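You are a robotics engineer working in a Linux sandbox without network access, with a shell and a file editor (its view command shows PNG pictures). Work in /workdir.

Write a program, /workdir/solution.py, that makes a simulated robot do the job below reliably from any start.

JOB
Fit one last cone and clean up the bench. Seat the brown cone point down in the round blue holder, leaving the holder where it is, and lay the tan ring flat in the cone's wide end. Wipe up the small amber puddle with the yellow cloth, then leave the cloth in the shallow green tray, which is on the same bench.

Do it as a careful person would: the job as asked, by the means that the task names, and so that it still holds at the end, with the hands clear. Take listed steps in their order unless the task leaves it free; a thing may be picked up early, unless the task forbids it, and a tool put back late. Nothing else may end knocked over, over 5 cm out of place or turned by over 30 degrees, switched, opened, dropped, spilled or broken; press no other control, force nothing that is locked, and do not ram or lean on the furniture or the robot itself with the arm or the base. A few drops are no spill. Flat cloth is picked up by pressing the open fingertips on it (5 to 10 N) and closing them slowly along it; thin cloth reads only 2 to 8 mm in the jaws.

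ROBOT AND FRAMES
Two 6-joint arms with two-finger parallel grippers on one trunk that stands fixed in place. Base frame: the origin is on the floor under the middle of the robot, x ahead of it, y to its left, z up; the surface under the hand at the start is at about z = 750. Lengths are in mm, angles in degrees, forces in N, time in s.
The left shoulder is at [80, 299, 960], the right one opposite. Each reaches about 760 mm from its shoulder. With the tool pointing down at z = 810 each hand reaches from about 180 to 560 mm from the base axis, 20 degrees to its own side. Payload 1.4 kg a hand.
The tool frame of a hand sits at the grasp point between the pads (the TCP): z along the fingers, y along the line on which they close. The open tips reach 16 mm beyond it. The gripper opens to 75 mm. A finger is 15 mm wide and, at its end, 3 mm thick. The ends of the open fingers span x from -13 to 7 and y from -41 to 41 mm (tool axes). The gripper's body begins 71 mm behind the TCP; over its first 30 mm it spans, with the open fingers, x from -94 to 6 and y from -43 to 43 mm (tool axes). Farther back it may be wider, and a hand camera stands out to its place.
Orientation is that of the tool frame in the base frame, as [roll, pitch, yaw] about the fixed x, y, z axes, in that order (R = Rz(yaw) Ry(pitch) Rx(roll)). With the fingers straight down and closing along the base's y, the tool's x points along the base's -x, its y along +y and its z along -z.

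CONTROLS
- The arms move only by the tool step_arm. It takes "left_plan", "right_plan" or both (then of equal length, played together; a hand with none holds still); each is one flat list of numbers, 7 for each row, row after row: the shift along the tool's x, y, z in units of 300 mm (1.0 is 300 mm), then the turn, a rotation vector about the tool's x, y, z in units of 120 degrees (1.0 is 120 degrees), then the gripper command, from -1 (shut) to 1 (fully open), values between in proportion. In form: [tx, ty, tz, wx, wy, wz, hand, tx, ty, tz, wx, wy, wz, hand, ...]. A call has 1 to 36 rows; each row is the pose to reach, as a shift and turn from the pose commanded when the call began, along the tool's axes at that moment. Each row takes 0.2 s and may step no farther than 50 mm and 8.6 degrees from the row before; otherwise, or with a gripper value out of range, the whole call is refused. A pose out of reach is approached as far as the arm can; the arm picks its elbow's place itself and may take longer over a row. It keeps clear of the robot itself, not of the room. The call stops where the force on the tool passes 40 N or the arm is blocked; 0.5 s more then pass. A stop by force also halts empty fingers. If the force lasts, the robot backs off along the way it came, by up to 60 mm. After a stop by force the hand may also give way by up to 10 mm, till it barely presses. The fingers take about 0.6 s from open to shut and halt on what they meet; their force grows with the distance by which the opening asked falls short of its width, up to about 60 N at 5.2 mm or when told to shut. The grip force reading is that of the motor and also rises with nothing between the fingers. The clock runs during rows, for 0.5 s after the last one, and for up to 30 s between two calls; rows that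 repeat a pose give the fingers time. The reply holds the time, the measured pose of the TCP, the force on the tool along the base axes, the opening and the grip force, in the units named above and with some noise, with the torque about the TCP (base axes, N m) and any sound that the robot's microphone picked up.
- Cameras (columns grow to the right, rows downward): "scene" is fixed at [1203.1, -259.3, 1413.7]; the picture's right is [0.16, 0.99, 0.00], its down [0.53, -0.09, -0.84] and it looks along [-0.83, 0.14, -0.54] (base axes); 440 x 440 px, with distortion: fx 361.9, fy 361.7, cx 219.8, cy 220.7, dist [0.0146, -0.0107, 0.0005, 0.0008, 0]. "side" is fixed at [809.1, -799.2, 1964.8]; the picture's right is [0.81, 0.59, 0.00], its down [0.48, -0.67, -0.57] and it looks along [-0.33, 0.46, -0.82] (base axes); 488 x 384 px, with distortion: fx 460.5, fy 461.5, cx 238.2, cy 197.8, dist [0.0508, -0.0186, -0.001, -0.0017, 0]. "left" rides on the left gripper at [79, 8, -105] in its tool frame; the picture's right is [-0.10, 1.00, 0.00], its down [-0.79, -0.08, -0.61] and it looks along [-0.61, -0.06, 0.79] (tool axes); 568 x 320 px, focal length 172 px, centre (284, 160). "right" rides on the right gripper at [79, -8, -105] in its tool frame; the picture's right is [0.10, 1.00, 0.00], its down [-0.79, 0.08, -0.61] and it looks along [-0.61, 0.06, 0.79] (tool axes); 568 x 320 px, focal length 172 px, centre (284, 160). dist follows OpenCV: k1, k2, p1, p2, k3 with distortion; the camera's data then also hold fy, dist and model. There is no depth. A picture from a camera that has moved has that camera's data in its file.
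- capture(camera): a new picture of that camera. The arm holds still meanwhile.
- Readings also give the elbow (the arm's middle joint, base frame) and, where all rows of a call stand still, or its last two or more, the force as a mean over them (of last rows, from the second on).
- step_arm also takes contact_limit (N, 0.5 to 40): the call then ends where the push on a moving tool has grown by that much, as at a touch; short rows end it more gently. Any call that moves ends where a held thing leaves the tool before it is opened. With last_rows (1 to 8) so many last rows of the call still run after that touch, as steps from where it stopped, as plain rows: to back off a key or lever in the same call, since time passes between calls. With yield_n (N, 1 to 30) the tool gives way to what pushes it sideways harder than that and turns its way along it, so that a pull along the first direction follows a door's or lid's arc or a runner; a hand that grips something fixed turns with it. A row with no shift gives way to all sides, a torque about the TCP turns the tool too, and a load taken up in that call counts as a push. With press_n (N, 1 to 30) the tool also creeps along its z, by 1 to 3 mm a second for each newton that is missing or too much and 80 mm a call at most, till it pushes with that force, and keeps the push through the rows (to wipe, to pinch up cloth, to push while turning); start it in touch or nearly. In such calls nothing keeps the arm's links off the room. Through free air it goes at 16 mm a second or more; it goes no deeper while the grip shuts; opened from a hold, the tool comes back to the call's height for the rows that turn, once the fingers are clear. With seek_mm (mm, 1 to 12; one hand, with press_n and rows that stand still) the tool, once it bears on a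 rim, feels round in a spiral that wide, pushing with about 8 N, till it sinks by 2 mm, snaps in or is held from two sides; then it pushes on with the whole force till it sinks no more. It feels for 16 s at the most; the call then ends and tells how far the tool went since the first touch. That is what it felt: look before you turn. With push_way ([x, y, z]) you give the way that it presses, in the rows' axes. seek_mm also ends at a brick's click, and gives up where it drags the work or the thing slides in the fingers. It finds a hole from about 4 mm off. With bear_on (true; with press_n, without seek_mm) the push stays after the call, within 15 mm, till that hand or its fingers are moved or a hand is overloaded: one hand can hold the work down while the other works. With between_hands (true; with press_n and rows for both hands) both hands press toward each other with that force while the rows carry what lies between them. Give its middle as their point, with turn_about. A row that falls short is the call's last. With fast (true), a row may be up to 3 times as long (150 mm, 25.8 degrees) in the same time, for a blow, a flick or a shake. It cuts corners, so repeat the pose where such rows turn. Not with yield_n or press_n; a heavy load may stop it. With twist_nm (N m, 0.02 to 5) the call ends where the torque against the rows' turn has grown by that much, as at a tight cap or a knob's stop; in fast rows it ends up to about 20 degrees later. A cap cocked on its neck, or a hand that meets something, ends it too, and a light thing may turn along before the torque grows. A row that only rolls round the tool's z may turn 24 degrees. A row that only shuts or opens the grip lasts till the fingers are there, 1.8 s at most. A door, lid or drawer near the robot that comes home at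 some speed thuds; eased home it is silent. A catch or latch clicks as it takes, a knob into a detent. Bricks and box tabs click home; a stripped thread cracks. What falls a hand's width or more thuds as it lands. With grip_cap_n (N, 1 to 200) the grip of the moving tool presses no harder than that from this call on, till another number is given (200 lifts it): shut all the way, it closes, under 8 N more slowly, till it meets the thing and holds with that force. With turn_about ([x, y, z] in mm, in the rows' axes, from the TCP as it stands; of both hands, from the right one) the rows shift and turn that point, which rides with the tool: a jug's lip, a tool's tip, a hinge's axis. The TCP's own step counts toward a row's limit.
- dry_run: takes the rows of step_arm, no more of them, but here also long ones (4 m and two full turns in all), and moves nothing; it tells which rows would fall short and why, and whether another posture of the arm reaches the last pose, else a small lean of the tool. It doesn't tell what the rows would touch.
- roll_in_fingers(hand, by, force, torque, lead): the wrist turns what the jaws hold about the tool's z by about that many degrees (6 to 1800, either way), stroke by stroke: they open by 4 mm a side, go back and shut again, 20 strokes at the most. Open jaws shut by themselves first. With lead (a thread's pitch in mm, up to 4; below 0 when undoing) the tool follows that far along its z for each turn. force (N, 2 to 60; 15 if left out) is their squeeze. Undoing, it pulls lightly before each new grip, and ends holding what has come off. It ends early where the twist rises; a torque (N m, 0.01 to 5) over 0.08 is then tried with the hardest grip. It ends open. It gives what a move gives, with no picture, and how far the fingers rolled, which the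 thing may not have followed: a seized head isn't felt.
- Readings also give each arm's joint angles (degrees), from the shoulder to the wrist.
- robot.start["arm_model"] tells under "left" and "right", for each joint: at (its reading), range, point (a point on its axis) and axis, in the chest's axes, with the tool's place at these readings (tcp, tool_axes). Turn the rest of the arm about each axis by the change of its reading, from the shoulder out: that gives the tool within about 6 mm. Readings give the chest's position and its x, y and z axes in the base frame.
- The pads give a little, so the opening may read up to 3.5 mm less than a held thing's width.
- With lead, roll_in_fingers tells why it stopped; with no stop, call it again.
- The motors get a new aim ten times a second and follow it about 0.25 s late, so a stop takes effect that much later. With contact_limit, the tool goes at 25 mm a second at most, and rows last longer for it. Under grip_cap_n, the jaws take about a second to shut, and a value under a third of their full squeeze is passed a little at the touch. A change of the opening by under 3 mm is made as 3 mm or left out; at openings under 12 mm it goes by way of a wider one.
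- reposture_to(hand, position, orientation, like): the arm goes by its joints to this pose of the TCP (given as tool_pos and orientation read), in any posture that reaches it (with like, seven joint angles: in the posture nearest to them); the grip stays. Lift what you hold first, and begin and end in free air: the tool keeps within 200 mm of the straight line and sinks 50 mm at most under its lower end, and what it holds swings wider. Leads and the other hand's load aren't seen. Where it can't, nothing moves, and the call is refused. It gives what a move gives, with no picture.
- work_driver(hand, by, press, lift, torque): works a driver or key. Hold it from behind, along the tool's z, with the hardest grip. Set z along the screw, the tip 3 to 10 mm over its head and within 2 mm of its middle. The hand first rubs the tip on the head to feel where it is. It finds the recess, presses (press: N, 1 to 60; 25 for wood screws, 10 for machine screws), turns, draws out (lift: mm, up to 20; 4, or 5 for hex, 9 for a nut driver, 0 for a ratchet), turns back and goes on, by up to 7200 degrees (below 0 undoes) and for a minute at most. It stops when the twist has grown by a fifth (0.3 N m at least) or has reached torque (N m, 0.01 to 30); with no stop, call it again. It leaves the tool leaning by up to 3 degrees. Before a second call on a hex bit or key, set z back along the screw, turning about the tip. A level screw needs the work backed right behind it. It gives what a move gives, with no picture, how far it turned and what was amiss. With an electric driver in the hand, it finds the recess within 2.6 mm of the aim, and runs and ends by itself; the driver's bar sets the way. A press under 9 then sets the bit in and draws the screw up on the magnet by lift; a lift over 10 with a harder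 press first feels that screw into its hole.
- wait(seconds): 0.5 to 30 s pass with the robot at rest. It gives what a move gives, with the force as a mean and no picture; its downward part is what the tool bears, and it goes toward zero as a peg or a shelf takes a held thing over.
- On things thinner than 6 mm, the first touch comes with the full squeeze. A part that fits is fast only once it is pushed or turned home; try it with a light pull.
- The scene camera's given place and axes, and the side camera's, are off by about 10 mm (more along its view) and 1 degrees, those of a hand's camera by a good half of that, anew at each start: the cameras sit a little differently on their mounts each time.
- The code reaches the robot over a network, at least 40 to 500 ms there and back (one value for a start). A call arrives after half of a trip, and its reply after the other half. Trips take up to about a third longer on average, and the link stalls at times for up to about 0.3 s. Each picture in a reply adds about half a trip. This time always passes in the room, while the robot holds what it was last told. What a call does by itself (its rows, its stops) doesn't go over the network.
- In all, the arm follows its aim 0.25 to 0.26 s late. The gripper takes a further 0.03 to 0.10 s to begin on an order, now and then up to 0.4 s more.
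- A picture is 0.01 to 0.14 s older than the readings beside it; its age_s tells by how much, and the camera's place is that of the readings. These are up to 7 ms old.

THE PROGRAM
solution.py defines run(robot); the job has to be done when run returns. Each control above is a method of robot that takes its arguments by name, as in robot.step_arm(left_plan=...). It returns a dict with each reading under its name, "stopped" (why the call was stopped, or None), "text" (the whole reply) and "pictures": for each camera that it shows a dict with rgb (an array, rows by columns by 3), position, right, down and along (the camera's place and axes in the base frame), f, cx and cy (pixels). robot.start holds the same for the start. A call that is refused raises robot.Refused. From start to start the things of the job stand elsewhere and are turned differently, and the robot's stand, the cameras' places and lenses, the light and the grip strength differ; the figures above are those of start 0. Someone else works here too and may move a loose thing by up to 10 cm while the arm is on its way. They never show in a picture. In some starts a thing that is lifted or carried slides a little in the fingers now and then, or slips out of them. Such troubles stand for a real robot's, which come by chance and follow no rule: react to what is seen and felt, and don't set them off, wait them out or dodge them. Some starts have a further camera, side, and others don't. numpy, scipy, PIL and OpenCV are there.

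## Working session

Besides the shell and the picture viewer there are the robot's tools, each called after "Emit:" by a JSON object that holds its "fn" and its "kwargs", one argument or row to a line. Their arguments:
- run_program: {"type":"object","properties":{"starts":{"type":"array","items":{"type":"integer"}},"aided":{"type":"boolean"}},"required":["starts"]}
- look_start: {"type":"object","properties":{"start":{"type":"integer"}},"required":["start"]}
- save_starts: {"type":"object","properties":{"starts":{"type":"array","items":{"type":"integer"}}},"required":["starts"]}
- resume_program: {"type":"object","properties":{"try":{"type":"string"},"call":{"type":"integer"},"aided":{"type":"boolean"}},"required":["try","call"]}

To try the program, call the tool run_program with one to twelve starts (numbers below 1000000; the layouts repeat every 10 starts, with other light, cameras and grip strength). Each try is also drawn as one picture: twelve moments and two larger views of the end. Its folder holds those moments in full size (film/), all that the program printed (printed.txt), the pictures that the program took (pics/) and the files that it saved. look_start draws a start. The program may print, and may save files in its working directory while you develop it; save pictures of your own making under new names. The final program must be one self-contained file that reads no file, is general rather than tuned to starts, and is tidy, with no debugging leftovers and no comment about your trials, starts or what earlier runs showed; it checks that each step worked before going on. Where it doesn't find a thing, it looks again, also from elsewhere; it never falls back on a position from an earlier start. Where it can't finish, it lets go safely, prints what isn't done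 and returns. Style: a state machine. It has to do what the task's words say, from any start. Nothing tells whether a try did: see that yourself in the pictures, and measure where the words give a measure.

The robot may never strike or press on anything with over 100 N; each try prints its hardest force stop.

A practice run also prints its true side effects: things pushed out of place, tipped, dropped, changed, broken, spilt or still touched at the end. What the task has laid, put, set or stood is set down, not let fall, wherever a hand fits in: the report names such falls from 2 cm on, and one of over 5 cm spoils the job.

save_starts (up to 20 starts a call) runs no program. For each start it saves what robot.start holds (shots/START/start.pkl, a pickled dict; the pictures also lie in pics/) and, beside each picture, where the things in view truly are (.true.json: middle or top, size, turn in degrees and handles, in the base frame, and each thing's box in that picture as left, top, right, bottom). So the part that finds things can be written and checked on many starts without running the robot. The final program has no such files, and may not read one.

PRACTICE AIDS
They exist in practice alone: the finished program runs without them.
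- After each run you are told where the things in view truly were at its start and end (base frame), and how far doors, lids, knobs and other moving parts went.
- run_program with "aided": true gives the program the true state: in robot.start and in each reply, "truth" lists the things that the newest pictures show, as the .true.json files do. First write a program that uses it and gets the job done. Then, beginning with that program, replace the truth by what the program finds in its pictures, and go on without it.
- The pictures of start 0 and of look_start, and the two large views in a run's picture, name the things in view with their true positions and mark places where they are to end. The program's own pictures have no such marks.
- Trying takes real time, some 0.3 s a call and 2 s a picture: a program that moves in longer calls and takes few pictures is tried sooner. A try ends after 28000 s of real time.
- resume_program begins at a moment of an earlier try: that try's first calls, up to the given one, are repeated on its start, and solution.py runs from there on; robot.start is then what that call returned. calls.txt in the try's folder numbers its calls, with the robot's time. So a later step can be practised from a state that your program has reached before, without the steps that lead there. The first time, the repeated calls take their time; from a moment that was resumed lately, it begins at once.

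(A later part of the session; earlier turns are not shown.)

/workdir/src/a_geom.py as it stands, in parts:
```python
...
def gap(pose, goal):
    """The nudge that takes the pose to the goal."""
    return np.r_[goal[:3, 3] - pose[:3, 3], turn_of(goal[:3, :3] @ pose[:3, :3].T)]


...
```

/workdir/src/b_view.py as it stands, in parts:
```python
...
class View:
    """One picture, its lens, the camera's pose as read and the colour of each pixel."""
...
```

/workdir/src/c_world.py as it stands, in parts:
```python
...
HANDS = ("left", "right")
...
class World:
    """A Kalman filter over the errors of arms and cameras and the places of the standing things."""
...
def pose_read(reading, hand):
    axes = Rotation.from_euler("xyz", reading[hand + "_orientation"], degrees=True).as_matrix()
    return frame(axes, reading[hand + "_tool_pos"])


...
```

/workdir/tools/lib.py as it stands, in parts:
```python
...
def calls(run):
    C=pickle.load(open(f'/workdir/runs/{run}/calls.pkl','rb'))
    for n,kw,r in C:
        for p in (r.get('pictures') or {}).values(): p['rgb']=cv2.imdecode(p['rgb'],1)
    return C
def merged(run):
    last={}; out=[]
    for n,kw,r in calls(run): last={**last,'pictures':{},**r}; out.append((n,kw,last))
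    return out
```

```bash
cd /workdir && cat src/c_world.py src/d_arm.py
```

```text
# ---------------------------------------------------------------- arm geometry

class Chain:
    """An arm's joints, from the model that the robot gives."""

    def __init__(self, start, hand):
        model, chest = start["arm_model"][hand], np.array(start["chest position"], float)
        self.used = [k for k, axis in enumerate(model["axis"]) if norm(axis) > 0.5]
        self.rest = np.array(model["at"], float)[self.used]
        self.limits = np.array(model["range"], float)[self.used]
        self.points = np.array(model["point"], float)[self.used] + chest
        self.axes = np.array([np.divide(model["axis"][k], norm(model["axis"][k])) for k in self.used])
        u, _, vt = np.linalg.svd(np.array(model["tool_axes"], float).T)
        self.tool = frame(u @ vt, model["tcp"] + chest)
        self.shoulder = self.points[0]

    def links(self, joints):
        """The motion of each link from its rest."""
        motions, motion = [], np.eye(4)
        for point, axis, angle in zip(self.points, self.axes, joints - self.rest):
            axes = turn(axis * angle)
            motion = motion @ frame(axes, point - axes @ point)
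            motions.append(motion)
        return motions

    def pose(self, joints):
        return self.links(joints)[-1] @ self.tool

    def room(self, joints):
        return min((joints - self.limits[:, 0]).min(), (self.limits[:, 1] - joints).min())

    def solve(self, goal, joints=None):
        """Joint angles for a tool pose, and the degrees left to the nearest limit (below 0: none)."""
        scale = np.array([1, 1, 1, 3, 3, 3.0])
        if joints is None:
            joints = np.r_[self.axes[0, 2] * bearing(goal[:3, 3] - self.shoulder), self.rest[1:]]
        for _ in range(40):
            links = self.links(joints)
            pose = links[-1] @ self.tool
            error = gap(pose, goal) * scale
            if norm(error) < 0.02:
                return joints, self.room(joints)
            columns = []
            for link, point, axis in zip(links, self.points, self.axes):
                axis = link[:3, :3] @ axis
                columns.append(np.r_[np.radians(np.cross(axis, pose[:3, 3] - carry(link, point))), axis] * scale)
            jacobian = np.array(columns).T
            step = np.linalg.solve(jacobian.T @ jacobian + 0.01 * np.eye(6), jacobian.T @ error)
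            joints = np.clip(joints + step * min(1.0, 20 / np.abs(step).max()), *self.limits.T)
        return joints, -norm(error)


# ---------------------------------------------------------------- what is known

HANDS = ("left", "right")
THINGS = ("holder", "tray", "cone", "ring")
# Doubt at the start.  An arm: six joint offsets, a shift of its foot, its camera's mount.
ARM_DOUBT = [0.6, 0.6, 0.7, 2.7, 2.7, 2.7, 12, 12, 8, 3.5, 3.5, 5.5, 0.5, 0.5, 0.5]
CAMERA_DOUBT = [7, 7, 12, 0.8, 0.8, 0.8]
HAND_WOBBLE, CAMERA_WOBBLE = [0.6] * 3 + [0.15] * 3, [0.3] * 3 + [0.03] * 3
FREE, CREEP = np.array([300.0, 300.0, 100.0]), np.array([0.15, 0.15, 0.2])


class World:
    """A Kalman filter over the errors of arms and cameras and the places of the standing things."""

    def __init__(self, start):
        self.chains = {hand: Chain(start, hand) for hand in HANDS}
        doubts = {**dict.fromkeys(HANDS, ARM_DOUBT), "scene": CAMERA_DOUBT, "side": CAMERA_DOUBT,
                  **dict.fromkeys(THINGS, FREE)}
        ends = np.cumsum([len(doubt) for doubt in doubts.values()])
        self.slot = {name: np.arange(end - len(doubt), end) for (name, doubt), end in zip(doubts.items(), ends)}
        self.x = np.zeros(ends[-1])
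        self.cov = np.diag(np.concatenate(list(doubts.values())) ** 2.0)
        self.known = set()
        self.mounts = {hand: inv(pose_read(start, hand)) @ View(hand, start["pictures"][hand]).pose_read
                       for hand in HANDS}

    def place(self, name):
        return standing(*self.x[self.slot[name]])

    def doubt(self, name):
        return np.sqrt(np.diag(self.cov)[self.slot[name]])

    def correction(self, hand, joints, errors=None):
        """What takes a tool pose as read to the true one."""
        errors = self.x[self.slot[hand]] if errors is None else errors
        chain = self.chains[hand]
        return shift(*errors[6:9]) @ chain.pose(joints + errors[:6]) @ inv(chain.pose(joints))

    def as_read(self, hand, true):
        """What the arm reads at a true tool pose, and the degrees left to its nearest limit."""
        chain = self.chains[hand]
        joints = chain.solve(true)[0]
        for _ in range(2):
            read = inv(self.correction(hand, joints)) @ true
            joints, room = chain.solve(read, joints)
        return read, room

    def mount(self, hand, errors=None):
        errors = self.x[self.slot[hand]] if errors is None else errors
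        return self.mounts[hand] @ from_six(errors[9:])

    def camera(self, view, errors=None):
        errors = self.x[self.slot[view.camera]] if errors is None else errors
        if view.camera in HANDS:
            return self.correction(view.camera, view.joints, errors) @ view.pose_read @ from_six(errors[9:])
        return view.pose_read @ from_six(errors)

    def measure_mount(self, view):
        """Learn from the empty fingers in the picture how the camera sits on its hand."""
        hand, slot = view.camera, self.slot[view.camera][9:]
        doubt, start = np.array(ARM_DOUBT[9:]), self.x[slot]
        six = np.zeros(6)
        for reach in (12, 8, 5, 3, 2, 2):
            edges = view.finger_edges(inv(self.mounts[hand] @ from_six(start + six)), reach)
            if len(edges.points) < 40:
                return

            def misfit(x):
                return view.misfit(inv(self.mounts[hand] @ from_six(start + x)), edges)
            six = refine(misfit, six, doubt, reach)
        value, jacobian = slopes(misfit, six)
        if np.median(np.abs(value)) < 0.3:
            rows = np.zeros((len(value), len(self.x)))
            rows[:, slot] = jacobian
            self.x, self.cov = informed(self.x, self.cov, rows, jacobian @ six - value, edge_weights(value))

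    def update(self, view, fits):
        """Take in the outlines of things that stand on the bench; returns those that were believed."""
        fits = dict(fits)
        while fits:
            x, cov, slots, worst, cost = self.solve(view, fits)
            if cost < 1.0:
                break
            del fits[worst]
        else:
            return set()
        believed = set()
        for name, fit in fits.items():
            old, new = self.slot[name], slots[name]
            if name in self.known:
                rows = np.zeros((3, len(x)))
                rows[:, old], rows[:, new] = -np.eye(3), np.eye(3)
                change = x[new] - x[old]
                change[2] = wrapped(change[2], SHAPES[name].period)
                pixel = norm(fit.pose[:3, 3] - view.pose[:3, 3]) / view.focal[0]
                noise = (np.array([0.3, 0.3, 0.3 if name == "tray" else 2.0]) * pixel) ** 2
                cov[old, old] += np.square(CREEP)
                if change @ np.linalg.solve(rows @ cov @ rows.T + np.diag(noise), change) < 30:
                    x, cov = informed(x, cov, rows, -change, 1 / noise)
                    believed.add(name)
                    continue
                log("MOVED?", name, change, fit.seen)  #dev
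                if fit.seen < 0.6:
                    continue
            order = np.arange(len(x))
            order[old], order[new] = new, old
            x, cov = x[order], cov[np.ix_(order, order)]
            believed.add(name)
        self.known |= believed
        size = len(self.x)
        self.x, self.cov = x[:size], cov[:size, :size]
        view.pose = self.camera(view) @ from_six(x[size:size + 6])
        return believed

    def solve(self, view, fits):
        """The state enlarged by this picture's own pose error and fresh places of the things in it."""
        size, own = len(self.x), self.slot[view.camera]
        wobble = np.arange(size, size + 6)
        slots = {name: size + 6 + 3 * k + np.arange(3) for k, name in enumerate(fits)}
        outlines = {name: fit.edges for name, fit in fits.items()}
        places = []
        for name, fit in fits.items():
            pose = fit.pose
            socket = view.socket_edges(pose) if name == "holder" else None
            if socket:
                pose = socket[0]
                undo = inv(pose) @ fit.pose
                outer = fit.edges._replace(points=carry(undo, fit.edges.points))
                outlines[name] = Edges(*map(np.concatenate, zip(outer, socket[1])))
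            places.append((*pose[:2, 3], bearing(pose[:, 0])))
            if name == "holder":
                round_holder = not socket
        prior = np.concatenate([self.x, np.zeros(6), *places])
        doubts = np.r_[HAND_WOBBLE if view.camera in HANDS else CAMERA_WOBBLE, np.tile(FREE, len(fits))]
        prior_cov = np.zeros((len(prior),) * 2)
        prior_cov[:size, :size], prior_cov[size:, size:] = self.cov, np.diag(doubts ** 2)
        free = np.concatenate([own, wobble, *slots.values()])
        bounds = np.cumsum([len(edges.points) for edges in outlines.values()])[:-1]

        def misfit(part):
            state = prior.copy()
            state[free] = part
            to_camera = inv(self.camera(view, state[own]) @ from_six(state[wobble]))
            if "holder" in fits and round_holder:
                state[slots["holder"][2]] = prior[slots["holder"][2]]
            return np.concatenate([view.misfit(to_camera @ standing(*state[slots[name]]), edges)
                                   for name, edges in outlines.items()])

        x = prior
        for scale in (8, 4, 2, 1, 0.5, 0.4, 0.4):
            value, jacobian = slopes(misfit, x[free])
            rows = np.zeros((len(value), len(x)))
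            rows[:, free] = jacobian
            weights = np.concatenate([edge_weights(part, scale) for part in np.split(value, bounds)])
            x, cov = informed(prior, prior_cov, rows, rows @ (x - prior) - value, weights)
        left = dict(zip(outlines, (np.percentile(np.abs(part), 70) for part in np.split(misfit(x[free]), bounds))))
        worst = max(left, key=left.get)
        strain = (x - prior)[:size + 6]
        strain = strain @ np.linalg.solve(prior_cov[:size + 6, :size + 6], strain)
        return x, cov, slots, worst, max(left[worst] / 0.8, strain / 60)


def informed(x, cov, rows, change, weights):
    """A Gaussian belief after measuring that rows @ (new x - x) equals change."""
    weighted = rows.T * weights
    cov = np.linalg.solve(np.eye(len(x)) + cov @ weighted @ rows, cov)
    cov = (cov + cov.T) / 2
    return x + cov @ weighted @ change, cov


def pose_read(reading, hand):
    axes = Rotation.from_euler("xyz", reading[hand + "_orientation"], degrees=True).as_matrix()
    return frame(axes, reading[hand + "_tool_pos"])


# ---------------------------------------------------------------- finding things

MIDDLE_HEIGHT = {"cone": 75.0, "holder": 25.0, "ring": 12.0, "tray": 35.0}


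def on_work_area(point):
    return 130 < point[0] < 850 and abs(point[1]) < 680


def find_standing(view, name, hint=None):
    """The best fit of a thing that stands upright on the bench, or None."""
    spread = (100, 100, 12, 3, 3, 30)
    if hint is not None:
        fit = view.fit(name, hint, spread, (5, 3, 2, 2))
        if fit.match > 0.75 and fit.seen > 0.3:
            return view.best_corner(fit, spread) if name == "ring" else fit
    best, period = None, SHAPES[name].period
    for blob in view.blobs(name)[:5]:
        middle = np.argwhere(blob).mean(0)[::-1]
        at = view.on_level(middle, BENCH + MIDDLE_HEIGHT[name])[0]
        if not on_work_area(at) or not 0.25 < blob.sum() / max(view.silhouette(name, standing(*at[:2], 0)).sum(), 1) < 2.5:
            continue
        for yaw in np.arange(0, period, {"holder": period, "tray": 30}.get(name, 20)):
            fit = view.fit(name, standing(*at[:2], yaw), spread, (20, 14, 10, 6, 4, 3, 2, 2)[0 if name == "tray" else 2:])
            if fit.match > 0.6 and fit.seen > 0.4 and (best is None or fit.match > best.match):
                best = fit
    return view.best_corner(best, spread) if best and name == "ring" else best


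# ---------------------------------------------------------------- moving and looking

OPEN = 75.0
# Degrees by which friction leaves each joint behind its order, at the least.
FRICTION = np.array([0.12, 0.45, 0.3, 0.15, 0.2, 0.2])
FAST, STEADY, SLOW = (30.0, 7.0), (15.0, 4.0), (5.0, 2.0)


class Cell:
    """The robot, its latest readings and what is known of the bench."""

    def __init__(self, robot):
        self.robot, self.reading = robot, dict(robot.start)
        self.world = World(robot.start)
        self.arms = {hand: Arm(self, hand) for hand in HANDS}
        self.cameras = [camera for camera in robot.start["pictures"] if camera not in HANDS]

    def call(self, control, **arguments):
        reply = getattr(self.robot, control)(**arguments)
        self.reading.update(reply)
        return reply

    def view(self, camera, fresh=True):
        picture = (self.call("capture", camera=camera) if fresh else self.robot.start)["pictures"][camera]
        view = View(camera, picture)
        if camera in HANDS:
            view.joints, view.opening = self.arms[camera].joints, self.arms[camera].opening
        view.pose = self.world.camera(view)
        return view

    def survey(self, view, names):
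        """Measure these standing things in a picture; returns those that were found."""
        world = self.world
        fits = {name: find_standing(view, name, world.place(name) if name in world.known else None)
                for name in names}
        found = world.update(view, {name: fit for name, fit in fits.items() if fit})
        log("survey", view.camera, {n: (round(f.match, 2), round(f.seen, 2), n in found) for n, f in fits.items() if f}, *[(n, world.x[world.slot[n]]) for n in found])  #dev
        return found


class Arm:
    """One arm, moved to true poses of its tool."""

    def __init__(self, cell, hand):
        self.cell, self.hand = cell, hand
        self.chain = cell.world.chains[hand]
        self.lag = np.zeros(6)
        self.asked_opening = OPEN

    @property
    def joints(self):
        return np.array(self.cell.reading[self.hand + "_joint angles"])[self.chain.used]

    @property
    def opening(self):
        return self.cell.reading[self.hand + "_gripper_width"]

    @property
    def force(self):
        return np.array(self.cell.reading[self.hand + "_ft_force"])

    @property
    def pose(self):
        return self.cell.world.correction(self.hand, self.joints) @ pose_read(self.cell.reading, self.hand)

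    def outward(self, point):
        """The bearing of a point from the shoulder."""
        return bearing(np.subtract(point[:2], self.chain.shoulder[:2]))

    def room(self, pose):
        return self.cell.world.as_read(self.hand, pose)[1]

    def play(self, steps, openings=None, **options):
        """Play rows, each a shift and turn in the tool's axes; returns why it stopped, or None."""
        openings = [self.asked_opening] * len(steps) if openings is None else openings
        rows = [np.r_[step[:3] / 300, step[3:] / 120, 2 * opening / OPEN - 1]
                for step, opening in zip(steps, openings)]
        self.asked_opening = openings[-1]
        return self.cell.call("step_arm", **{self.hand + "_plan": np.ravel(rows).tolist()}, **options)["stopped"]

    def move(self, goal, pace=FAST, rest=1, opening=None, **options):
        """Go straight to a pose, allowing for the joints' friction; returns why it stopped, or None."""
        read = pose_read(self.cell.reading, self.hand)
        target, room = self.cell.world.as_read(self.hand, goal)
        if room < 0:
            raise Trouble(f"the {self.hand} hand can't reach {goal[:3, 3].round()}")
        way = gap(read, target)
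        now = self.chain.solve(read, self.joints)[0]
        then = self.chain.solve(target)[0]
        before = self.chain.solve(nudged(target, -way * min(1.0, 15 / max(norm(way), 1e-6))), then)[0]
        trend = np.tanh((then - before) / 0.3)
        lag = FRICTION * trend + self.lag * (1 - np.abs(trend))
        whole = to_six(inv(self.chain.pose(now + self.lag)) @ self.chain.pose(then + lag))
        self.lag = lag
        count = int(np.ceil(max(norm(whole[:3]) / pace[0], norm(whole[3:]) / pace[1], 1)))
        count = min(count, 36 - rest)
        if opening is not None:
            self.asked_opening = opening
        stopped = self.play([whole * min(k + 1, count) / count for k in range(count + rest)], **options)
        log("move", self.hand, goal[:3, 3], "off", gap(goal, self.pose), "F", self.force, "w", self.opening, stopped or "")  #dev
        return stopped

    def settle(self, goal, within=0.8, pace=STEADY, tries=6, **options):
        """Go to a pose and correct until the readings agree with it."""
        for _ in range(tries):
            stopped = self.move(goal, pace, rest=2, **options)
            off = gap(self.pose, goal)
            if stopped or (norm(off[:3]) < within and norm(off[3:]) < within):
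                return stopped
        return None

    def grip(self, opening, rows=1, rest=1, **options):
        """Bring the fingers to an opening over so many rows."""
        start = self.opening if opening > self.asked_opening else self.asked_opening
        openings = [*np.linspace(start, opening, rows + 1)[1:], *[opening] * rest]
        stopped = self.play([np.zeros(6)] * len(openings), openings, **options)
        log("grip", self.hand, opening, "->", self.opening, self.cell.reading[self.hand + "_gripper_force"], "F", self.force, stopped or "")  #dev
        return stopped
```

```bash
cd /workdir && cat src/x2.py src/x3.py src/z_dev.py tools/build.py tools/lib.py
```

```text
def wall_grasp(cone, face, side, lean, depth=6.0):
    """Tool pose on the wall whose outward bearing in the cone's frame is face; side says which finger is outside."""
    out = heading(face)
    normal = out * np.cos(np.radians(CONE_SLOPE)) - UP * np.sin(np.radians(CONE_SLOPE))
    down = -UP * np.cos(np.radians(CONE_SLOPE)) - out * np.sin(np.radians(CONE_SLOPE))
    axes = np.c_[np.cross(side * normal, down), side * normal, down]
    at = out * CONE_FLAT + CONE_HEIGHT * UP + down * depth - normal * 5.0
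    return cone @ frame(axes, at) @ spin(y=-lean) @ shift(x=3.0)

def run(robot):
    cell = Cell(robot); W = cell.world; L = cell.arms['left']; R = cell.arms['right']
    for cam in robot.start['pictures']:
        v = cell.view(cam, False)
        if cam in HANDS: W.measure_mount(v); v.pose = W.camera(v)
        cell.survey(v, THINGS)
    true('cone', 'ring')
    R.move(pointing_down((280, -280, 1000)))
    c = W.place('cone'); yaw = L.outward(c[:, 3]); side = -1
    face = 30 + 60 * np.round((yaw + side * 90 - bearing(c[:, 0]) - 30) / 60)
    G = lambda: wall_grasp(W.place('cone'), face, side, 15)
    L.move(pointing_down(c[:3, 3] + (20, 0, 200), yaw + 25, 5)); cell.survey(cell.view('left'), ('holder','cone','ring'))
    L.move(G() @ shift(z=-70), rest=2); cell.survey(cell.view('left'), ('holder','cone','ring'))
    L.settle(G() @ shift(z=-35), 1.5, opening=32); cell.survey(cell.view('left'), ('holder','cone','ring'))
    L.settle(G(), 1.5, SLOW)
    L.grip(0, rows=8, rest=3, grip_cap_n=20)
    L.move(shift(z=30) @ L.pose, SLOW)
    held = inv(wall_grasp(np.eye(4), face, side, 15))
    def in_hand(held):
        v = cell.view('left'); f = v.fit('cone', L.pose @ held, (8, 8, 8, 6, 6, 6)); new = inv(L.pose) @ f.pose
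        log('held', f.match, f.seen, len(f.edges.points), to_six(inv(held) @ new), 'cone at', f.pose[:3, 3], tilt_of(f.pose), bearing(f.pose[:, 0])); true('cone'); return new, v
    held, v = in_hand(held)
    h = W.place('holder'); yawh = L.outward(h[:, 3])
    def seat(z):
        h = W.place('holder'); k = np.round((yawh - bearing(-(h @ inv(held))[:, 0])) / 60)
        return h @ shift(z=5 + z) @ spin(z=60 * k) @ inv(held)
    L.move(shift(z=40) @ L.pose, STEADY)
    L.settle(seat(55), 2.5); held, v = in_hand(held); cell.survey(v, ('holder', 'ring'))
    L.settle(seat(15), 1.5)
    L.move(seat(-2), SLOW)
    L.grip(30, rows=4)
    L.move(L.pose @ shift(z=-50), STEADY); v = cell.view('left'); true('cone')
    g = W.place('ring'); yaw = L.outward(g[:, 3]); k = np.round((yaw - bearing(g[:, 0])) / 60)
    LEAN = 15
    def RG():
        g = W.place('ring'); a = bearing(g[:, 0]); a += 60 * np.round((yaw - a) / 60)
        return pointing_down(g[:3, 3] + 14.4 * UP, a, LEAN) @ shift(x=0.5, z=-10)
    L.move(shift(z=130) @ RG(), opening=75); cell.survey(cell.view('left'), ('holder', 'ring'))
    L.settle(shift(z=35) @ RG(), 2); cell.survey(cell.view('left'), ('holder', 'ring'))
    L.settle(RG(), 1.0, SLOW); cell.survey(cell.view('left'), ('holder', 'ring')); true('ring')
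    L.grip(45, rows=6, rest=3, grip_cap_n=15)
    held = inv(L.pose) @ W.place('ring')
    def ring_in_hand(held):
        v = cell.view('left'); f = v.fit('ring', L.pose @ held, (8, 8, 8, 6, 6, 6)); f = v.best_corner(f, (8, 8, 8, 6, 6, 6)); new = inv(L.pose) @ f.pose
        log('held', f.match, f.seen, len(f.edges.points), to_six(inv(held) @ new), 'ring at', f.pose[:3, 3], tilt_of(f.pose), bearing(f.pose[:, 0])); true('ring'); return new, v
    held, v = ring_in_hand(held)
    L.move(shift(z=30) @ L.pose, SLOW); held, v = ring_in_hand(held)
    L.move(shift(z=100) @ L.pose, STEADY); held, v = ring_in_hand(held); cell.view('scene'); cell.view('side')
    def lay(z):
        h = W.place('holder'); k = np.round((yawh - bearing(-(h @ inv(held))[:, 0])) / 60)
        return h @ shift(z=97 + z) @ spin(z=60 * k) @ inv(held)
    L.move(lay(35), STEADY); held, v = ring_in_hand(held); cell.survey(v, ('holder',))
    L.settle(lay(12), 1.0, SLOW); held, v = ring_in_hand(held); cell.survey(v, ('holder',))
    L.settle(lay(3), 1.0, SLOW); _, v = ring_in_hand(held)
    L.move(lay(-1), SLOW); _, v = ring_in_hand(held)
    L.grip(75, rows=6); _, v = ring_in_hand(held)
    L.move(shift(z=50) @ L.pose, SLOW); v = cell.view('left'); cell.view('scene'); true('ring', 'cone')
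    f = v.best_corner(v.fit('ring', W.place('holder') @ shift(z=97), (8, 8, 8, 6, 6, 6)), (8, 8, 8, 6, 6, 6)); log('laid', f.match, f.seen, to_six(inv(W.place('holder')) @ f.pose))
CELL = 2.0
GRID = np.stack(np.meshgrid(np.arange(130, 850, CELL), np.arange(-680, 680, CELL), [BENCH + 1], indexing="ij"), -1)[:, :, 0]
def overhead(view, name):
    near = carry(inv(view.pose), GRID.reshape(-1, 3)); pixels = view.project(near).reshape(*GRID.shape[:2], 2)
    seen = view.inside(pixels) & (near[:, 2].reshape(GRID.shape[:2]) > 20)
    m = (view.sample(view.masks[name], pixels) > 0.5) & seen
    n, lab, st, _ = cv2.connectedComponentsWithStats(m.astype(np.uint8))
    if n < 2: return m
    return lab == 1 + st[1:, 4].argmax()

def run(robot):
    cell = Cell(robot); W = cell.world; L = cell.arms['left']; R = cell.arms['right']
    for cam in robot.start['pictures']:
        v = cell.view(cam, False)
        if cam in HANDS: W.measure_mount(v); v.pose = W.camera(v)
        cell.survey(v, THINGS)
    L.move(pointing_down((250, 420, 1000)))
    def look(cam='right'):
        v = cell.view(cam); cell.survey(v, ('holder', 'tray', 'cone'))
        o = {n: overhead(v, n) for n in ('cloth', 'puddle')}
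        log(cam, {n: (m.sum() * 4, GRID[m].mean(0) if m.any() else None) for n, m in o.items()}); true('cloth'); return o
    R.move(pointing_down((400, -150, 960), 20, 5)); look()
    R.move(pointing_down((470, -30, 930), 25, 15)); o = look()
    pud = GRID[o['puddle']].mean(0); mid = GRID[o['cloth']].mean(0)
    inner = GRID[ndimage.distance_transform_edt(o['cloth']) * CELL > 45]
    p = inner[norm(inner[:, :2] - R.chain.shoulder[:2], axis=1).argmin()]
    def at(p, h, lean, yaw=None): return pointing_down((p[0], p[1], BENCH + h), R.outward(p) if yaw is None else yaw, lean) @ shift(x=-6, z=-TIP)
    lean = next(l for l in range(5, 36, 2) if R.room(at(p, 30, l)) > 8 and R.room(at(p, -5, l)) > 8); log('pinch at', p, lean)
    R.move(at(p, 40, lean), opening=60); look()
    R.settle(at(p, 8, lean), 1.5)
    R.move(at(p, 1, lean), SLOW)
    way = (R.pose[:3, :3].T @ -UP).tolist()
    R.grip(60, rows=1, rest=4, press_n=7, push_way=way); log('pose', to_six(inv(at(p, 0, lean)) @ R.pose)); cell.view('right')
    R.grip(0, rows=12, rest=3, press_n=7, push_way=way); log('pose', to_six(inv(at(p, 0, lean)) @ R.pose)); cell.view('right'); cell.view('scene')
    R.move(at(p, 25, lean), SLOW); look(); look('scene')
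    q = p + pud - mid
    yaw = R.outward(p)
    R.move(at(q, 25, 15, yaw), (10, 3)); look(); look('scene')
    R.move(at(q, 8, 15, yaw), SLOW); R.grip(60, rows=4)
    R.move(at(pud, 150, 15)); o = look(); look('scene')
    mid = GRID[o['cloth']].mean(0)
    lean = next(l for l in range(5, 36, 2) if R.room(at(mid, 30, l)) > 15 and R.room(at(mid, -5, l)) > 15)
    R.settle(at(mid, 12, lean), 1.5)
    R.move(at(mid, 2, lean), SLOW)
    way = (R.pose[:3, :3].T @ -UP).tolist()
    R.grip(60, rows=1, rest=4, press_n=7, push_way=way); log('pose', to_six(inv(at(mid, 0, lean)) @ R.pose)); cell.view('right')
    R.grip(0, rows=12, rest=3, press_n=7, push_way=way); log('pose', to_six(inv(at(mid, 0, lean)) @ R.pose)); cell.view('right'); cell.view('scene')
    R.move(at(mid, 60, lean + 5), (10, 3)); look(); look('scene')
    R.move(at(mid + (0, -60, 0), 180, 22), (10, 3)); look(); look('scene')
import pickle, traceback
np.set_printoptions(precision=1, suppress=True, linewidth=250)
_log = open('log.txt', 'w'); _calls = []; _truth = {}; _now = [0., 0]
def _fmt(x):
    if isinstance(x, np.ndarray): return '[' + ' '.join(f'{v:.1f}' for v in x.ravel()) + ']'
    if isinstance(x, (float, np.floating)): return f'{x:.2f}'.rstrip('0').rstrip('.')
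    if isinstance(x, (tuple, list)): return '(' + ' '.join(_fmt(v) for v in x) + ')'
    if isinstance(x, dict): return ' '.join(f'{k}:{_fmt(v)}' for k, v in x.items())
    return str(x)
def log(*a):
    print(f'[{_now[1]} {_now[0]:.0f}]', *[_fmt(x) for x in a], file=_log, flush=True)
def _pack(r):
    r = dict(r)
    for t in r.get('truth') or []:
        if not (t['name'] == 'cone holder' and t['centre'][1] > 500): _truth[t['name']] = t
    if r.get('pictures'):
        r['pictures'] = {c: {**p, 'rgb': cv2.imencode('.png', np.asarray(p['rgb']))[1]} for c, p in r['pictures'].items()}
    _now[0] = r.get('t', _now[0])
    return r
def true(*names):
    log('   TRUE', *[(t['name'], t.get('centre'), t.get('yaw'), t.get('tilt'), t.get('foot_top_z'), t.get('top_z', '')) for t in _truth.values() if any(n in t['name'] for n in names) and 'centre' in t])
class Recorder:
    def __init__(s, robot):
        s._r = robot; s.start = robot.start; s.Refused = robot.Refused; _calls.append(('start', {}, _pack(robot.start)))
    def __getattr__(s, name):
        def f(**kw):
            r = getattr(s._r, name)(**kw); _calls.append((name, kw, _pack(r))); _now[1] += 1
            for line in r.get('text', '').split('\n'):
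                if line.split(':')[0].split('_')[0] not in ('t', 'left', 'right', 'chest position', 'chest axes') and name != 'capture' and line and 'joints allow' not in line: log('   TEXT', line[:200])
            return r
        return f
_run = run
def run(robot):
    try: _run(Recorder(robot))
    except Exception: log(traceback.format_exc()); print(traceback.format_exc()[-600:])
    finally: pickle.dump(_calls, open('calls.pkl', 'wb'))
import sys,re
# build.py final | dev [extra parts]
parts=['a_geom','b_view','c_world','d_arm']+sys.argv[2:]
s=''.join(open(f'/workdir/src/{n}.py').read().rstrip('\n')+'\n\n\n' for n in parts)
if sys.argv[1]=='final': s=''.join(l for l in s.splitlines(True) if not l.rstrip().endswith('#dev')).rstrip('\n')+'\n'
else: s+=open('/workdir/src/z_dev.py').read()
compile(s,'solution.py','exec'); open('/workdir/solution.py','w').write(s); print(len(s.splitlines()),'lines')
import pickle,glob,sys,time
exec(''.join(open(f'/workdir/src/{n}.py').read() for n in ('a_geom','b_view','c_world')))
log=lambda *a:None
np.set_printoptions(precision=2, suppress=True, linewidth=200)
NAMES={'cone':'brown cone','holder':'cone holder','ring':'tan ring','tray':'green packing tray'}
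def mkview(W,r,cam):
    v=View(cam,r['pictures'][cam])
    if cam in HANDS: v.joints=np.array(r[cam+'_joint angles'])[W.chains[cam].used]; v.opening=r[cam+'_gripper_width']
    v.pose=W.camera(v); return v
def draw(view,obs,scale=2):
    im=cv2.resize((255*np.clip(view.rgb*.7,0,1)**.7).astype(np.uint8)[...,::-1],None,fx=scale,fy=scale,interpolation=cv2.INTER_CUBIC)
    for uv,col in obs:
        for q in uv: cv2.circle(im,tuple(np.round(((q+.5)*scale-.5)*8).astype(int).tolist()),7,col,-1,cv2.LINE_AA,3)
    return im
def calls(run):
    C=pickle.load(open(f'/workdir/runs/{run}/calls.pkl','rb'))
    for n,kw,r in C:
        for p in (r.get('pictures') or {}).values(): p['rgb']=cv2.imdecode(p['rgb'],1)
    return C
def merged(run):
    last={}; out=[]
    for n,kw,r in calls(run): last={**last,'pictures':{},**r}; out.append((n,kw,last))
    return out
```

View /workdir/start0/pics/000_scene.png

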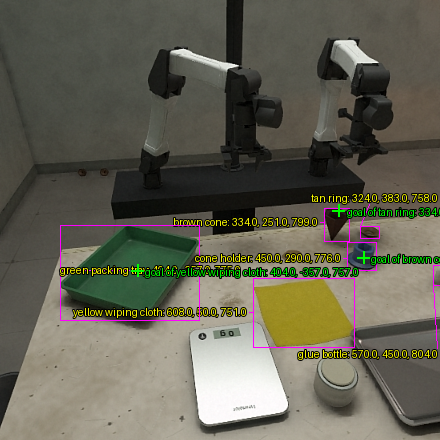

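View /workdir/start0/pics/000_side.png

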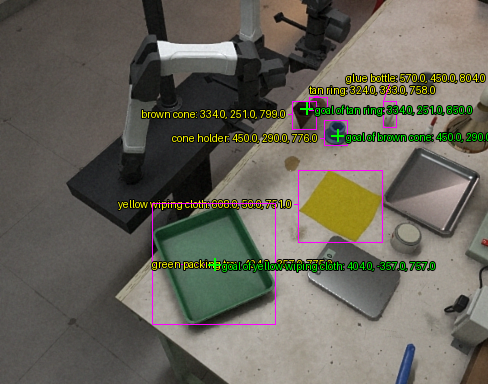

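```bash
cd /workdir && ls runs runs/009_start0 runs/009_start0/* | head -100; cat runs/009_start0/log.txt | cut -c1-260; cat tools/mont.py tools/crop.py tools/truth.py
```

```text
runs/009_start0/calls.pkl
runs/009_start0/calls.txt
runs/009_start0/film.png
runs/009_start0/log.txt
runs/009_start0/printed.txt
runs/009_start0/solution.py

runs:
002_start0
003_start0
003_start1
003_start2
003_start3
003_start4
003_start5
003_start6
003_start7
003_start8
003_start9
006_start1
007_start0
007_start5
008_start0
008_start7
009_start0
009_start8

runs/009_start0:
calls.pkl
calls.txt
film
film.png
log.txt
pics
printed.txt
solution.py

runs/009_start0/film:
00_0s.png
01_7s.png
02_19s.png
03_35s.png
04_38s.png
05_43s.png
06_52s.png
07_54s.png
08_72s.png
09_72s.png
10_80s.png
11_80s.png

runs/009_start0/pics:
000_left.json
000_left.png
000_right.json
000_right.png
000_scene.json
000_scene.png
000_side.json
000_side.png
003_right.json
003_right.png
006_right.json
006_right.png
008_right.json
008_right.png
018_right.json
018_right.png
021_right.json
021_right.png
022_scene.json
022_scene.png
024_right.json
024_right.png
025_scene.json
025_scene.png
027_right.json
027_right.png
029_scene.json
029_scene.png
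034_right.json
034_right.png
035_scene.json
035_scene.png
043_right.json
043_right.png
046_right.json
046_right.png
047_scene.json
047_scene.png
049_right.json
049_right.png
050_scene.json
050_scene.png
052_right.json
052_right.png
053_scene.json
053_scene.png
[0 0] survey scene holder:(0.85 0.81 True) tray:(0.92 0.99 True) cone:(0.99 0.66 True) ring:(0.95 0.86 True) (cone [321.5 246.7 28.1]) (holder [438.9 284.8 11.1]) (ring [310.5 379.3 142.6]) (tray [389.0 -365.6 59.8])
[0 0] survey right holder:(0.95 0.84 True) tray:(0.92 0.98 True) cone:(0.99 0.75 True) ring:(0.89 0.79 True) (cone [335.0 247.1 28.3]) (holder [452.1 285.9 5.9]) (ring [324.3 380.3 141.1]) (tray [403.9 -364.4 59.8])
[0 0] survey left holder:(0.95 0.83 True) tray:(0.89 0.43 True) cone:(0.98 0.83 True) ring:(0.9 0.78 True) (cone [336.7 247.7 28.1]) (holder [453.6 286.3 4.6]) (ring [326.9 380.1 141.4]) (tray [403.5 -363.9 59.7])
[0 0] survey side holder:(0.9 0.78 True) tray:(0.96 0.98 True) cone:(0.98 0.62 True) ring:(0.92 0.67 True) (cone [335.0 246.2 28.3]) (holder [451.6 285.2 3.8]) (ring [324.6 378.8 141.3]) (tray [404.7 -364.3 59.9])
[1 3] move left [250.0 420.0 1000.0] off [-0.9 -0.5 -1.2 0.4 0.1 0.2] F [-2.2 -2.2 -2.1] w 75 
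[2 5] move right [400.0 -150.0 960.0] off [-3.7 -2.0 -0.1 -0.3 0.2 -0.3] F [-5.5 -1.8 -1.5] w 75 
[3 5] survey right holder:(0.95 0.83 True) cone:(0.98 0.81 True) (cone [335.1 246.9 28.2]) (holder [451.7 285.8 1.9])
[3 5] right cloth:(27692 [624.7 21.8 751.0]) puddle:(2272 [390.4 96.8 751.0])
[3 5]    TRUE (yellow wiping cloth (608 50 751) None None None 752)
[4 7] move right [470.0 -30.0 930.0] off [-0.1 0.3 -9.0 -0.7 1.5 0.8] F [8.5 4.6 1.8] w 75 
[5 7] survey right holder:(0.95 0.87 False) cone:(0.98 0.55 False)
[5 7] right cloth:(28532 [555.3 14.8 751.0]) puddle:(1944 [365.9 68.6 751.0])
[5 7]    TRUE (yellow wiping cloth (608 50 751) None None None 752)
[5 7] pinch at [522.0 -24.0 751.0] 17
[6 9] move right [522.9 -23.5 807.1] off [4.3 3.1 1.7 0.2 -0.7 -0.3] F [2.2 1.0 -0.3] w 60.1 
[7 9] survey right holder:(0.88 0.89 False)
[7 9] right cloth:(25464 [571.5 21.0 751.0]) puddle:(1340 [388.2 76.0 751.0])
[7 9]    TRUE (yellow wiping cloth (608 50 751) None None None 752)
[8 11] move right [522.9 -23.5 775.1] off [1.4 1.4 16.0 0.7 -1.2 -0.1] F [-13.0 -7.1 0.5] w 60.1 
[9 13] move right [522.9 -23.5 775.1] off [2.7 2.2 -3.0 0.1 0.1 -0.0] F [2.4 2.6 1.1] w 60.1 
[10 14] move right [522.9 -23.5 775.1] off [-2.3 -1.1 -3.7 -0.0 0.1 -0.1] F [-7.8 -4.1 -0.4] w 60.1 
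[11 15] move right [522.9 -23.5 775.1] off [-1.6 -1.3 -2.9 -0.3 0.8 0.3] F [3.1 3.1 0.0] w 60.1 
[12 16] move right [522.9 -23.5 775.1] off [0.1 0.2 0.1 0.1 0.1 0.2] F [1.2 0.5 -0.6] w 60.1 
[13 18] move right [522.9 -23.5 768.1] off [2.3 0.3 4.7 0.3 -0.4 0.0] F [-3.2 -1.7 1.0] w 60.1 
[14 19] grip right 60 -> 60.1 0.1 F [-1.8 -0.5 4.1] 
[14 19] pose [-6.6 -0.6 -1.8 0.1 -1.6 -0.0]
[16 35] grip right 0 -> 2.5 18.8 F [-2.9 -1.7 10.3] 
[16 35] pose [-26.2 -1.5 5.4 0.3 -6.9 0.2]
[19 37] move right [522.9 -23.5 792.1] off [0.0 -1.2 -21.5 -0.4 0.7 -0.4] F [1.4 1.0 4.6] w 2.5 
[20 37] survey right holder:(0.82 0.88 True) (holder [451.0 285.0 1.8])
[20 37] right cloth:(15064 [572.3 20.1 751.0]) puddle:(1032 [400.4 94.0 751.0])
[20 37]    TRUE (yellow wiping cloth (593 34 754) None None None 776)
[21 37] survey scene holder:(0.92 0.8 True) tray:(0.9 1 True) cone:(0.99 0.72 True) (cone [334.8 244.6 28.4]) (holder [451.1 283.9 3.0]) (tray [404.6 -365.8 60.0])
[21 37] scene cloth:(32852 [600.2 36.0 751.0]) puddle:(1152 [388.5 100.9 751.0])
[21 37]    TRUE (yellow wiping cloth (593 34 754) None None None 776)
[22 43] move right [334.0 30.6 792.0] off [-17.8 -11.4 -9.3 -2.8 5.4 0.1] F [4.8 3.8 -1.0] w 2.5 
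[23 43] survey right cone:(0.99 0.77 True) (cone [334.0 244.4 28.4])
[23 43] right cloth:(17304 [422.5 -10.7 751.0]) puddle:(24 [254.7 95.7 751.0])
[23 43]    TRUE (yellow wiping cloth (405 29 759) None None None 785)
[24 43] survey scene holder:(0.91 0.8 True) tray:(0.91 1 True) cone:(0.98 0.71 True) (cone [333.8 243.1 28.4]) (holder [450.3 282.3 3.6]) (tray [404.1 -367.1 60.1])
[24 43] scene cloth:(28796 [415.8 20.9 751.0]) puddle:(72 [291.1 38.6 751.0])
[24 43]    TRUE (yellow wiping cloth (405 29 758) None None None 785)
[25 45] move right [334.0 30.6 775.0] off [-1.3 -0.5 1.9 -0.0 0.1 0.1] F [2.4 3.2 -1.2] w 2.5 
[26 52] grip right 60 -> 59.4 0 F [2.4 2.0 -0.8] 
[27 54] move right [367.0 69.8 917.0] off [0.3 0.0 4.5 0.3 -0.7 -0.2] F [4.2 6.3 2.8] w 59.4 
[28 54] survey right holder:(0.93 0.75 True) cone:(0.98 0.73 True) (cone [333.9 243.7 28.3]) (holder [450.6 282.7 3.8])
[28 54] right cloth:(20644 [431.8 34.6 751.0]) puddle:(60 [368.4 672.8 751.0])
[28 54]    TRUE (yellow wiping cloth (405 27 755) None None None 774)
[29 54] survey scene holder:(0.94 0.8 True) tray:(0.92 0.99 True) cone:(0.99 0.69 True) (cone [334.2 243.3 28.3]) (holder [450.8 282.3 3.4]) (tray [403.7 -367.1 60.1])
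[29 54] scene cloth:(31860 [410.2 15.9 751.0]) puddle:(48 [435.0 114.5 751.0])
[29 54]    TRUE (yellow wiping cloth (405 27 755) None None None 774)
[30 58] move right [434.3 36.9 778.7] off [-0.8 2.7 -5.8 -0.4 0.5 0.5] F [2.2 2.7 1.1] w 59.4 
[31 59] move right [434.3 36.9 778.7] off [-2.1 -3.0 -1.1 -0.1 0.3 -0.2] F [-5.9 -4.2 -1.8] w 59.4 
[32 60] move right [434.3 36.9 778.7] off [2.4 2.1 6.3 0.7 -0.6 0.0] F [-3.0 -2.9 0.6] w 59.4 
[33 61] move right [434.3 36.9 778.7] off [0.8 0.7 0.2 -0.1 -0.3 0.1] F [-2.2 -1.1 0.5] w 59.4 
[34 63] move right [434.3 36.9 768.7] off [-0.2 -0.8 -0.3 -0.3 0.1 -0.0] F [0.7 -0.1 2.5] w 59.4 
[35 64] grip right 60 -> 59.4 0.1 F [2.7 1.9 6.6] 
[35 64] pose [0.9 0.0 -1.4 0.1 0.1 -0.0]
[37 72] grip right 0 -> 2.3 60.1 F [-1.4 -0.9 10.2] 
[37 72] pose [-9.1 1.1 0.6 -0.2 -2.5 0.1]
[40 74] move right [433.2 35.9 827.0] off [-8.2 -7.6 -37.9 -2.6 3.0 -0.2] F [7.2 6.7 -2.6] w 2.3 
[41 74] survey right holder:(0.94 0.85 True) cone:(0.88 0.88 True) (cone [334.6 243.2 28.3]) (holder [451.1 282.4 3.4])
[41 74] right cloth:(19536 [396.8 23.1 751.0]) puddle:(92 [463.1 130.6 751.0])
[41 74]    TRUE (yellow wiping cloth (400 28 761) None None None 795)
[42 74] survey scene holder:(0.92 0.8 True) tray:(0.93 0.99 True) cone:(0.99 0.68 True) (cone [334.6 242.7 28.3]) (holder [451.1 281.9 3.8]) (tray [403.7 -367.5 60.1])
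[42 74] scene cloth:(22952 [395.5 8.3 751.0]) puddle:(180 [478.4 71.9 751.0])
[42 74]    TRUE (yellow wiping cloth (400 28 761) None None None 795)
[43 79] move right [431.4 -25.7 947.1] off [-2.3 0.8 3.5 0.3 -0.6 0.4] F [3.3 2.3 -0.3] w 2.3 
[44 79] survey right holder:(0.93 0.84 True) cone:(0.96 0.83 True) (cone [335.1 243.0 28.2]) (holder [451.5 282.1 3.4])
[44 79] right cloth:(31580 [519.2 42.5 751.0]) puddle:(276 [641.0 223.4 751.0])
[44 79]    TRUE (yellow wiping cloth (428 -15 888) None None None 957)
[45 79] survey scene holder:(0.91 0.81 True) tray:(0.95 0.99 True) cone:(0.99 0.7 True) (cone [335.5 242.9 28.2]) (holder [451.9 282.0 3.6]) (tray [403.4 -367.2 60.0])
[45 79] scene cloth:(24380 [223.4 46.3 751.0]) puddle:(92 [328.3 44.1 751.0])
[45 79]    TRUE (yellow wiping cloth (429 -16 888) None None None 957)
import sys,cv2,numpy as np
def mont(files,out,cols,scale=1.0,labels=None):
    ims=[cv2.imread(f) if isinstance(f,str) else f for f in files]
    ims=[cv2.resize(i,None,fx=scale,fy=scale,interpolation=cv2.INTER_CUBIC) for i in ims]
    h=max(i.shape[0] for i in ims); w=max(i.shape[1] for i in ims)
    rows=(len(ims)+cols-1)//cols
    M=np.zeros((rows*h,cols*w,3),np.uint8)
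    for k,i in enumerate(ims):
        r,c=divmod(k,cols); M[r*h:r*h+i.shape[0],c*w:c*w+i.shape[1]]=i
        lab=labels[k] if labels else (files[k][-28:] if isinstance(files[k],str) else str(k))
        cv2.putText(M,lab,(c*w+3,r*h+12),0,0.4,(0,255,255),1)
    cv2.imwrite(out,M)
if __name__=='__main__':
    mont(sys.argv[4:],sys.argv[1],int(sys.argv[2]),float(sys.argv[3]))
import sys,cv2,numpy as np
sys.path.insert(0,'/workdir/tools')
from mont import mont
def crop(f,cx,cy,w,h,g=0.6):
    im=cv2.imread(f) if isinstance(f,str) else f
    c=cv2.getRectSubPix(im,(w,h),(float(cx),float(cy)))
    return (255*(c/255.)**g).astype(np.uint8)
import json,glob,pickle,sys
def truth(s):
    d={}
    for f in glob.glob(f'/workdir/shots/{s}/pics/*.true.json'):
        for t in json.load(open(f))['things']:
            d.setdefault(t['name'],t)
    return d
if __name__=='__main__':
  for s in range(20):
    d=truth(s); st=pickle.load(open(f'/workdir/shots/{s}/start.pkl','rb'))
    print('---',s,list(st['pictures']),st['left_tool_pos'],st['right_tool_pos'],st['chest position'], st['pictures']['scene']['position'], st['pictures']['scene']['rgb'].shape, st['pictures']['left']['rgb'].shape, st['pictures']['left']['f'])
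    for n,t in sorted(d.items()):
        print('  ',n,t.get('centre',t.get('top')),t.get('size'),t.get('yaw'),t.get('tilt'),t.get('foot_top_z'),t.get('corners',''))
```

```bash
cd /workdir && cat > tools/t6.py <<'E'
import sys; sys.path.insert(0,'/workdir/tools')
from lib import *
for run in sys.argv[1:]:
    C=merged(run); W=World(C[0][2])
    for i,(n,kw,r) in enumerate(C):
        if n=='capture' and kw['camera'] in HANDS:
            h=kw['camera']; p=r['pictures'][h]; v=View(h,p)
            d=gap(pose_read(r,h)@W.mounts[h], v.pose_read)
            print(run,i,h,'age',p.get('age_s'),'drift',d,'J',np.array(r[h+'_joint angles']))
E
python3 tools/t6.py 009_start0 009_start8; python3 - <<'E'
import pickle
C=pickle.load(open('/workdir/runs/009_start0/calls.pkl','rb'))
print(C[0][2]['arm_model'])
print(C[4][2]['text']); print(C[5][2]['text']); print({k:v for k,v in C[5][2]['pictures']['right'].items() if k!='rgb'})
E
```

```text
009_start0 3 right age 0.019 drift [-0.09  0.44  0.32 -0.03 -0.01 -0.  ] J [22.9 31.2  0.  68.9 78.4 88.8 -0.8]
009_start0 5 right age 0.019 drift [-0.25  0.24 -2.03 -0.14  0.22 -0.06] J [32.5 61.9  0.  23.8 84.1 90.2  2.5]
009_start0 7 right age 0.049 drift [-0.51  0.   -0.39  0.01  0.14 -0.05] J [30.3 76.1  0.  21.9 67.4 88.7 -4.3]
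009_start0 15 right age 0.018 drift [-0.33 -0.2  -0.04  0.12  0.   -0.04] J [30.1 73.2  0.  36.4 54.8 88.4 -4.8]
009_start0 17 right age 0.039 drift [-0.51  0.13  0.19  0.03  0.05 -0.06] J [30.1 72.9  0.  38.4 47.9 88.7 -4.5]
009_start0 20 right age 0.037 drift [-0.69 -0.02 -0.13  0.04 -0.05  0.01] J [30.1 75.4  0.  31.8 59.7 88.6 -4.5]
009_start0 23 right age 0.041 drift [-0.56 -0.47 -0.2   0.1  -0.   -0.01] J [49.2 44.9  0.  87.4 42.  91.2 14.1]
009_start0 28 right age 0.017 drift [-0.77  0.25 -0.14  0.12  0.02  0.01] J [49.7 50.3  0.  45.1 71.6 89.  -4.6]
009_start0 36 right age 0.047 drift [-0.75 -0.05 -0.02 -0.01 -0.01 -0.05] J [41.6 73.7  0.  34.7 65.4 88.7 -4.5]
009_start0 38 right age 0.037 drift [-0.91 -0.06 -0.14  0.06 -0.03 -0.02] J [41.7 73.   0.  36.4 61.7 88.4 -4.4]
009_start0 41 right age 0.039 drift [-0.26  0.1  -0.09  0.    0.02 -0.02] J [41.5 64.8  0.  47.7 60.2 88.5 -4.5]
009_start0 44 right age 0.024 drift [-0.57  0.22  0.26  0.04  0.02 -0.03] J [36.4 35.3  0.  65.2 59.5 88.5 -4.6]
009_start8 3 right age 0.104 drift [ 0.07 -0.22  0.27  0.01 -0.12 -0.01] J [23.3 28.   0.  73.6 74.2 89.9  1.4]
009_start8 5 right age 0.101 drift [-0.52 -0.07  0.09  0.05 -0.01  0.04] J [33.5 49.2  0.  44.4 71.7 92.3  6.5]
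009_start8 7 right age 0.081 drift [-0.27 -0.21  0.13 -0.06  0.05  0.  ] J [28.7 76.   0.  27.9 44.  90.3 -1.3]
009_start8 14 right age 0.098 drift [-0.64  0.13  0.19  0.03 -0.05  0.1 ] J [28.5 77.9  0.  31.3 36.3 90.1 -1.5]
009_start8 16 right age 0.093 drift [-0.69  0.17  0.23 -0.06  0.02 -0.04] J [28.5 81.2  0.  29.7 25.6 90.1 -1.4]
009_start8 19 right age 0.087 drift [-0.35 -0.03  0.15 -0.01  0.03 -0.  ] J [28.5 84.6  0.  16.2 49.5 90.2 -1.4]
009_start8 22 right age 0.092 drift [-0.73 -0.32  0.22 -0.04  0.03  0.01] J [45.8 55.7  0.  69.1 49.4 92.7 15.5]
{'left': {'at': [3.04, -3.52, 0.0, 105.59, 77.99, 90.06, 3.05], 'range': [[-148.0, 173.0], [-88.0, 118.0], [0.0, 0.0], [2.0, 175.0], [-88.0, 88.0], [2.0, 178.0], [-118.0, 118.0]], 'point': [[60.0, 300.0, -40.9], [80.0, 298.9, 0.0], [80.0, 298.9, 0.0], [63.8, 299.8, 263.5], [315.6, 286.4, 270.9], [354.9, 284.4, 196.9], [315.5, 286.5, 161.6]], 'axis': [[0.0, 0.0, -1.0], [0.053, 0.9986, 0.0], [0.0, 0.0, 0.0], [0.053, 0.9986, 0.0], [0.053, 0.9986, 0.0], [0.9986, -0.053, -0.0012], [0.0011, -0.0011, 1.0]], 'slides': [False, False, False, False, False, False, False], 'tcp': [271.3, 286.6, 30.7], 'tool_axes': [[-1.0, -0.0003, 0.0011], [-0.0003, 1.0, 0.0011], [-0.0011, 0.0011, -1.0]]}, 'right': {'at': [45.48, 19.9, 0.0, 78.52, 82.05, 89.73, 45.24], 'range': [[-148.0, 173.0], [-88.0, 118.0], [0.0, 0.0], [2.0, 175.0], [-88.0, 88.0], [2.0, 178.0], [-118.0, 118.0]], 'point': [[60.0, -300.0, -40.9], [74.0, -285.7, 0.0], [74.0, -285.7, 0.0], [137.0, -221.7, 248.2], [313.1, -42.6, 271.7], [340.4, -14.9, 197.4], [312.4, -43.1, 162.4]], 'axis': [[0.0, 0.0, 1.0], [-0.713, 0.7012, 0.0], [0.0, 0.0, 0.0], [-0.713, 0.7012, 0.0], [-0.713, 0.7012, 0.0], [-0.7012, -0.7129, 0.0082], [-0.0092, -0.0025, -1.0]], 'slides': [False, False, False, False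, False, False, False], 'tcp': [267.2, -43.6, 31.8], 'tool_axes': [[-1.0, -0.004, 0.0092], [-0.0041, 1.0, -0.0025], [-0.0092, -0.0025, -1.0]]}}
t: 7.0
left_tool_pos: [250.8, 421.9, 998.5]
left_orientation: [-179.2, 0.2, 178.4]
left_ft_force: [-2.4, -2.6, -2.4]
left_ft_torque: [0.08, 0.01, 0.04]
left_gripper_width: 75.0
left_gripper_force: 0.0
left_joint angles: [-27.7, -1.5, 0.0, 101.9, 79.8, 89.2, -29.3]
left_elbow: [71.1, 306.1, 1224.1]
right_tool_pos: [474.1, -34.2, 918.7]
right_orientation: [179.7, 10.2, -150.0]
right_ft_force: [8.5, 4.6, 1.8]
right_ft_torque: [-0.02, 0.06, 0.02]
right_gripper_width: 75.0
right_gripper_force: 0.1
right_joint angles: [32.5, 61.9, 0.0, 23.8, 84.1, 90.2, 2.5]
right_elbow: [273.0, -164.1, 1083.9]
right joints allow a turn about the tool's z of: [110.0, -120.0]
chest position: [0.0, -0.0, 959.9]
chest axes: [[1.0, 0.0, 0.0], [0.0, 1.0, 0.0], [0.0, 0.0, 1.0]]
taken
{'position': array([ 394.5,  -90. , 1005.7]), 'right': array([-0.5831,  0.8123, -0.0127]), 'down': array([0.5414, 0.4003, 0.7394]), 'along': array([ 0.6057,  0.4243, -0.6732]), 'f': 172.5, 'cx': 284.0, 'cy': 160.0, 'age_s': 0.019}
```

```bash
cd /workdir && python3 tools/mont.py view/m.png 2 1.2 runs/009_start0/pics/003_right.png runs/009_start0/pics/006_right.png runs/009_start0/pics/008_right.png runs/009_start0/pics/018_right.png; cat runs/009_start0/calls.txt | head -20 | cut -c1-200
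```

```text
1 2.8 s step_arm
2 4.8 s step_arm
3 4.9 s capture
4 7.0 s step_arm
5 7.0 s capture
6 9.4 s step_arm
7 9.5 s capture
8 11.4 s step_arm
9 12.8 s step_arm
10 14.0 s step_arm
11 15.2 s step_arm
12 16.4 s step_arm
13 17.7 s step_arm
14 19.3 s step_arm
15 19.4 s capture
16 34.8 s step_arm
17 34.9 s capture
18 35.0 s capture
19 37.4 s step_arm
20 37.5 s capture
```

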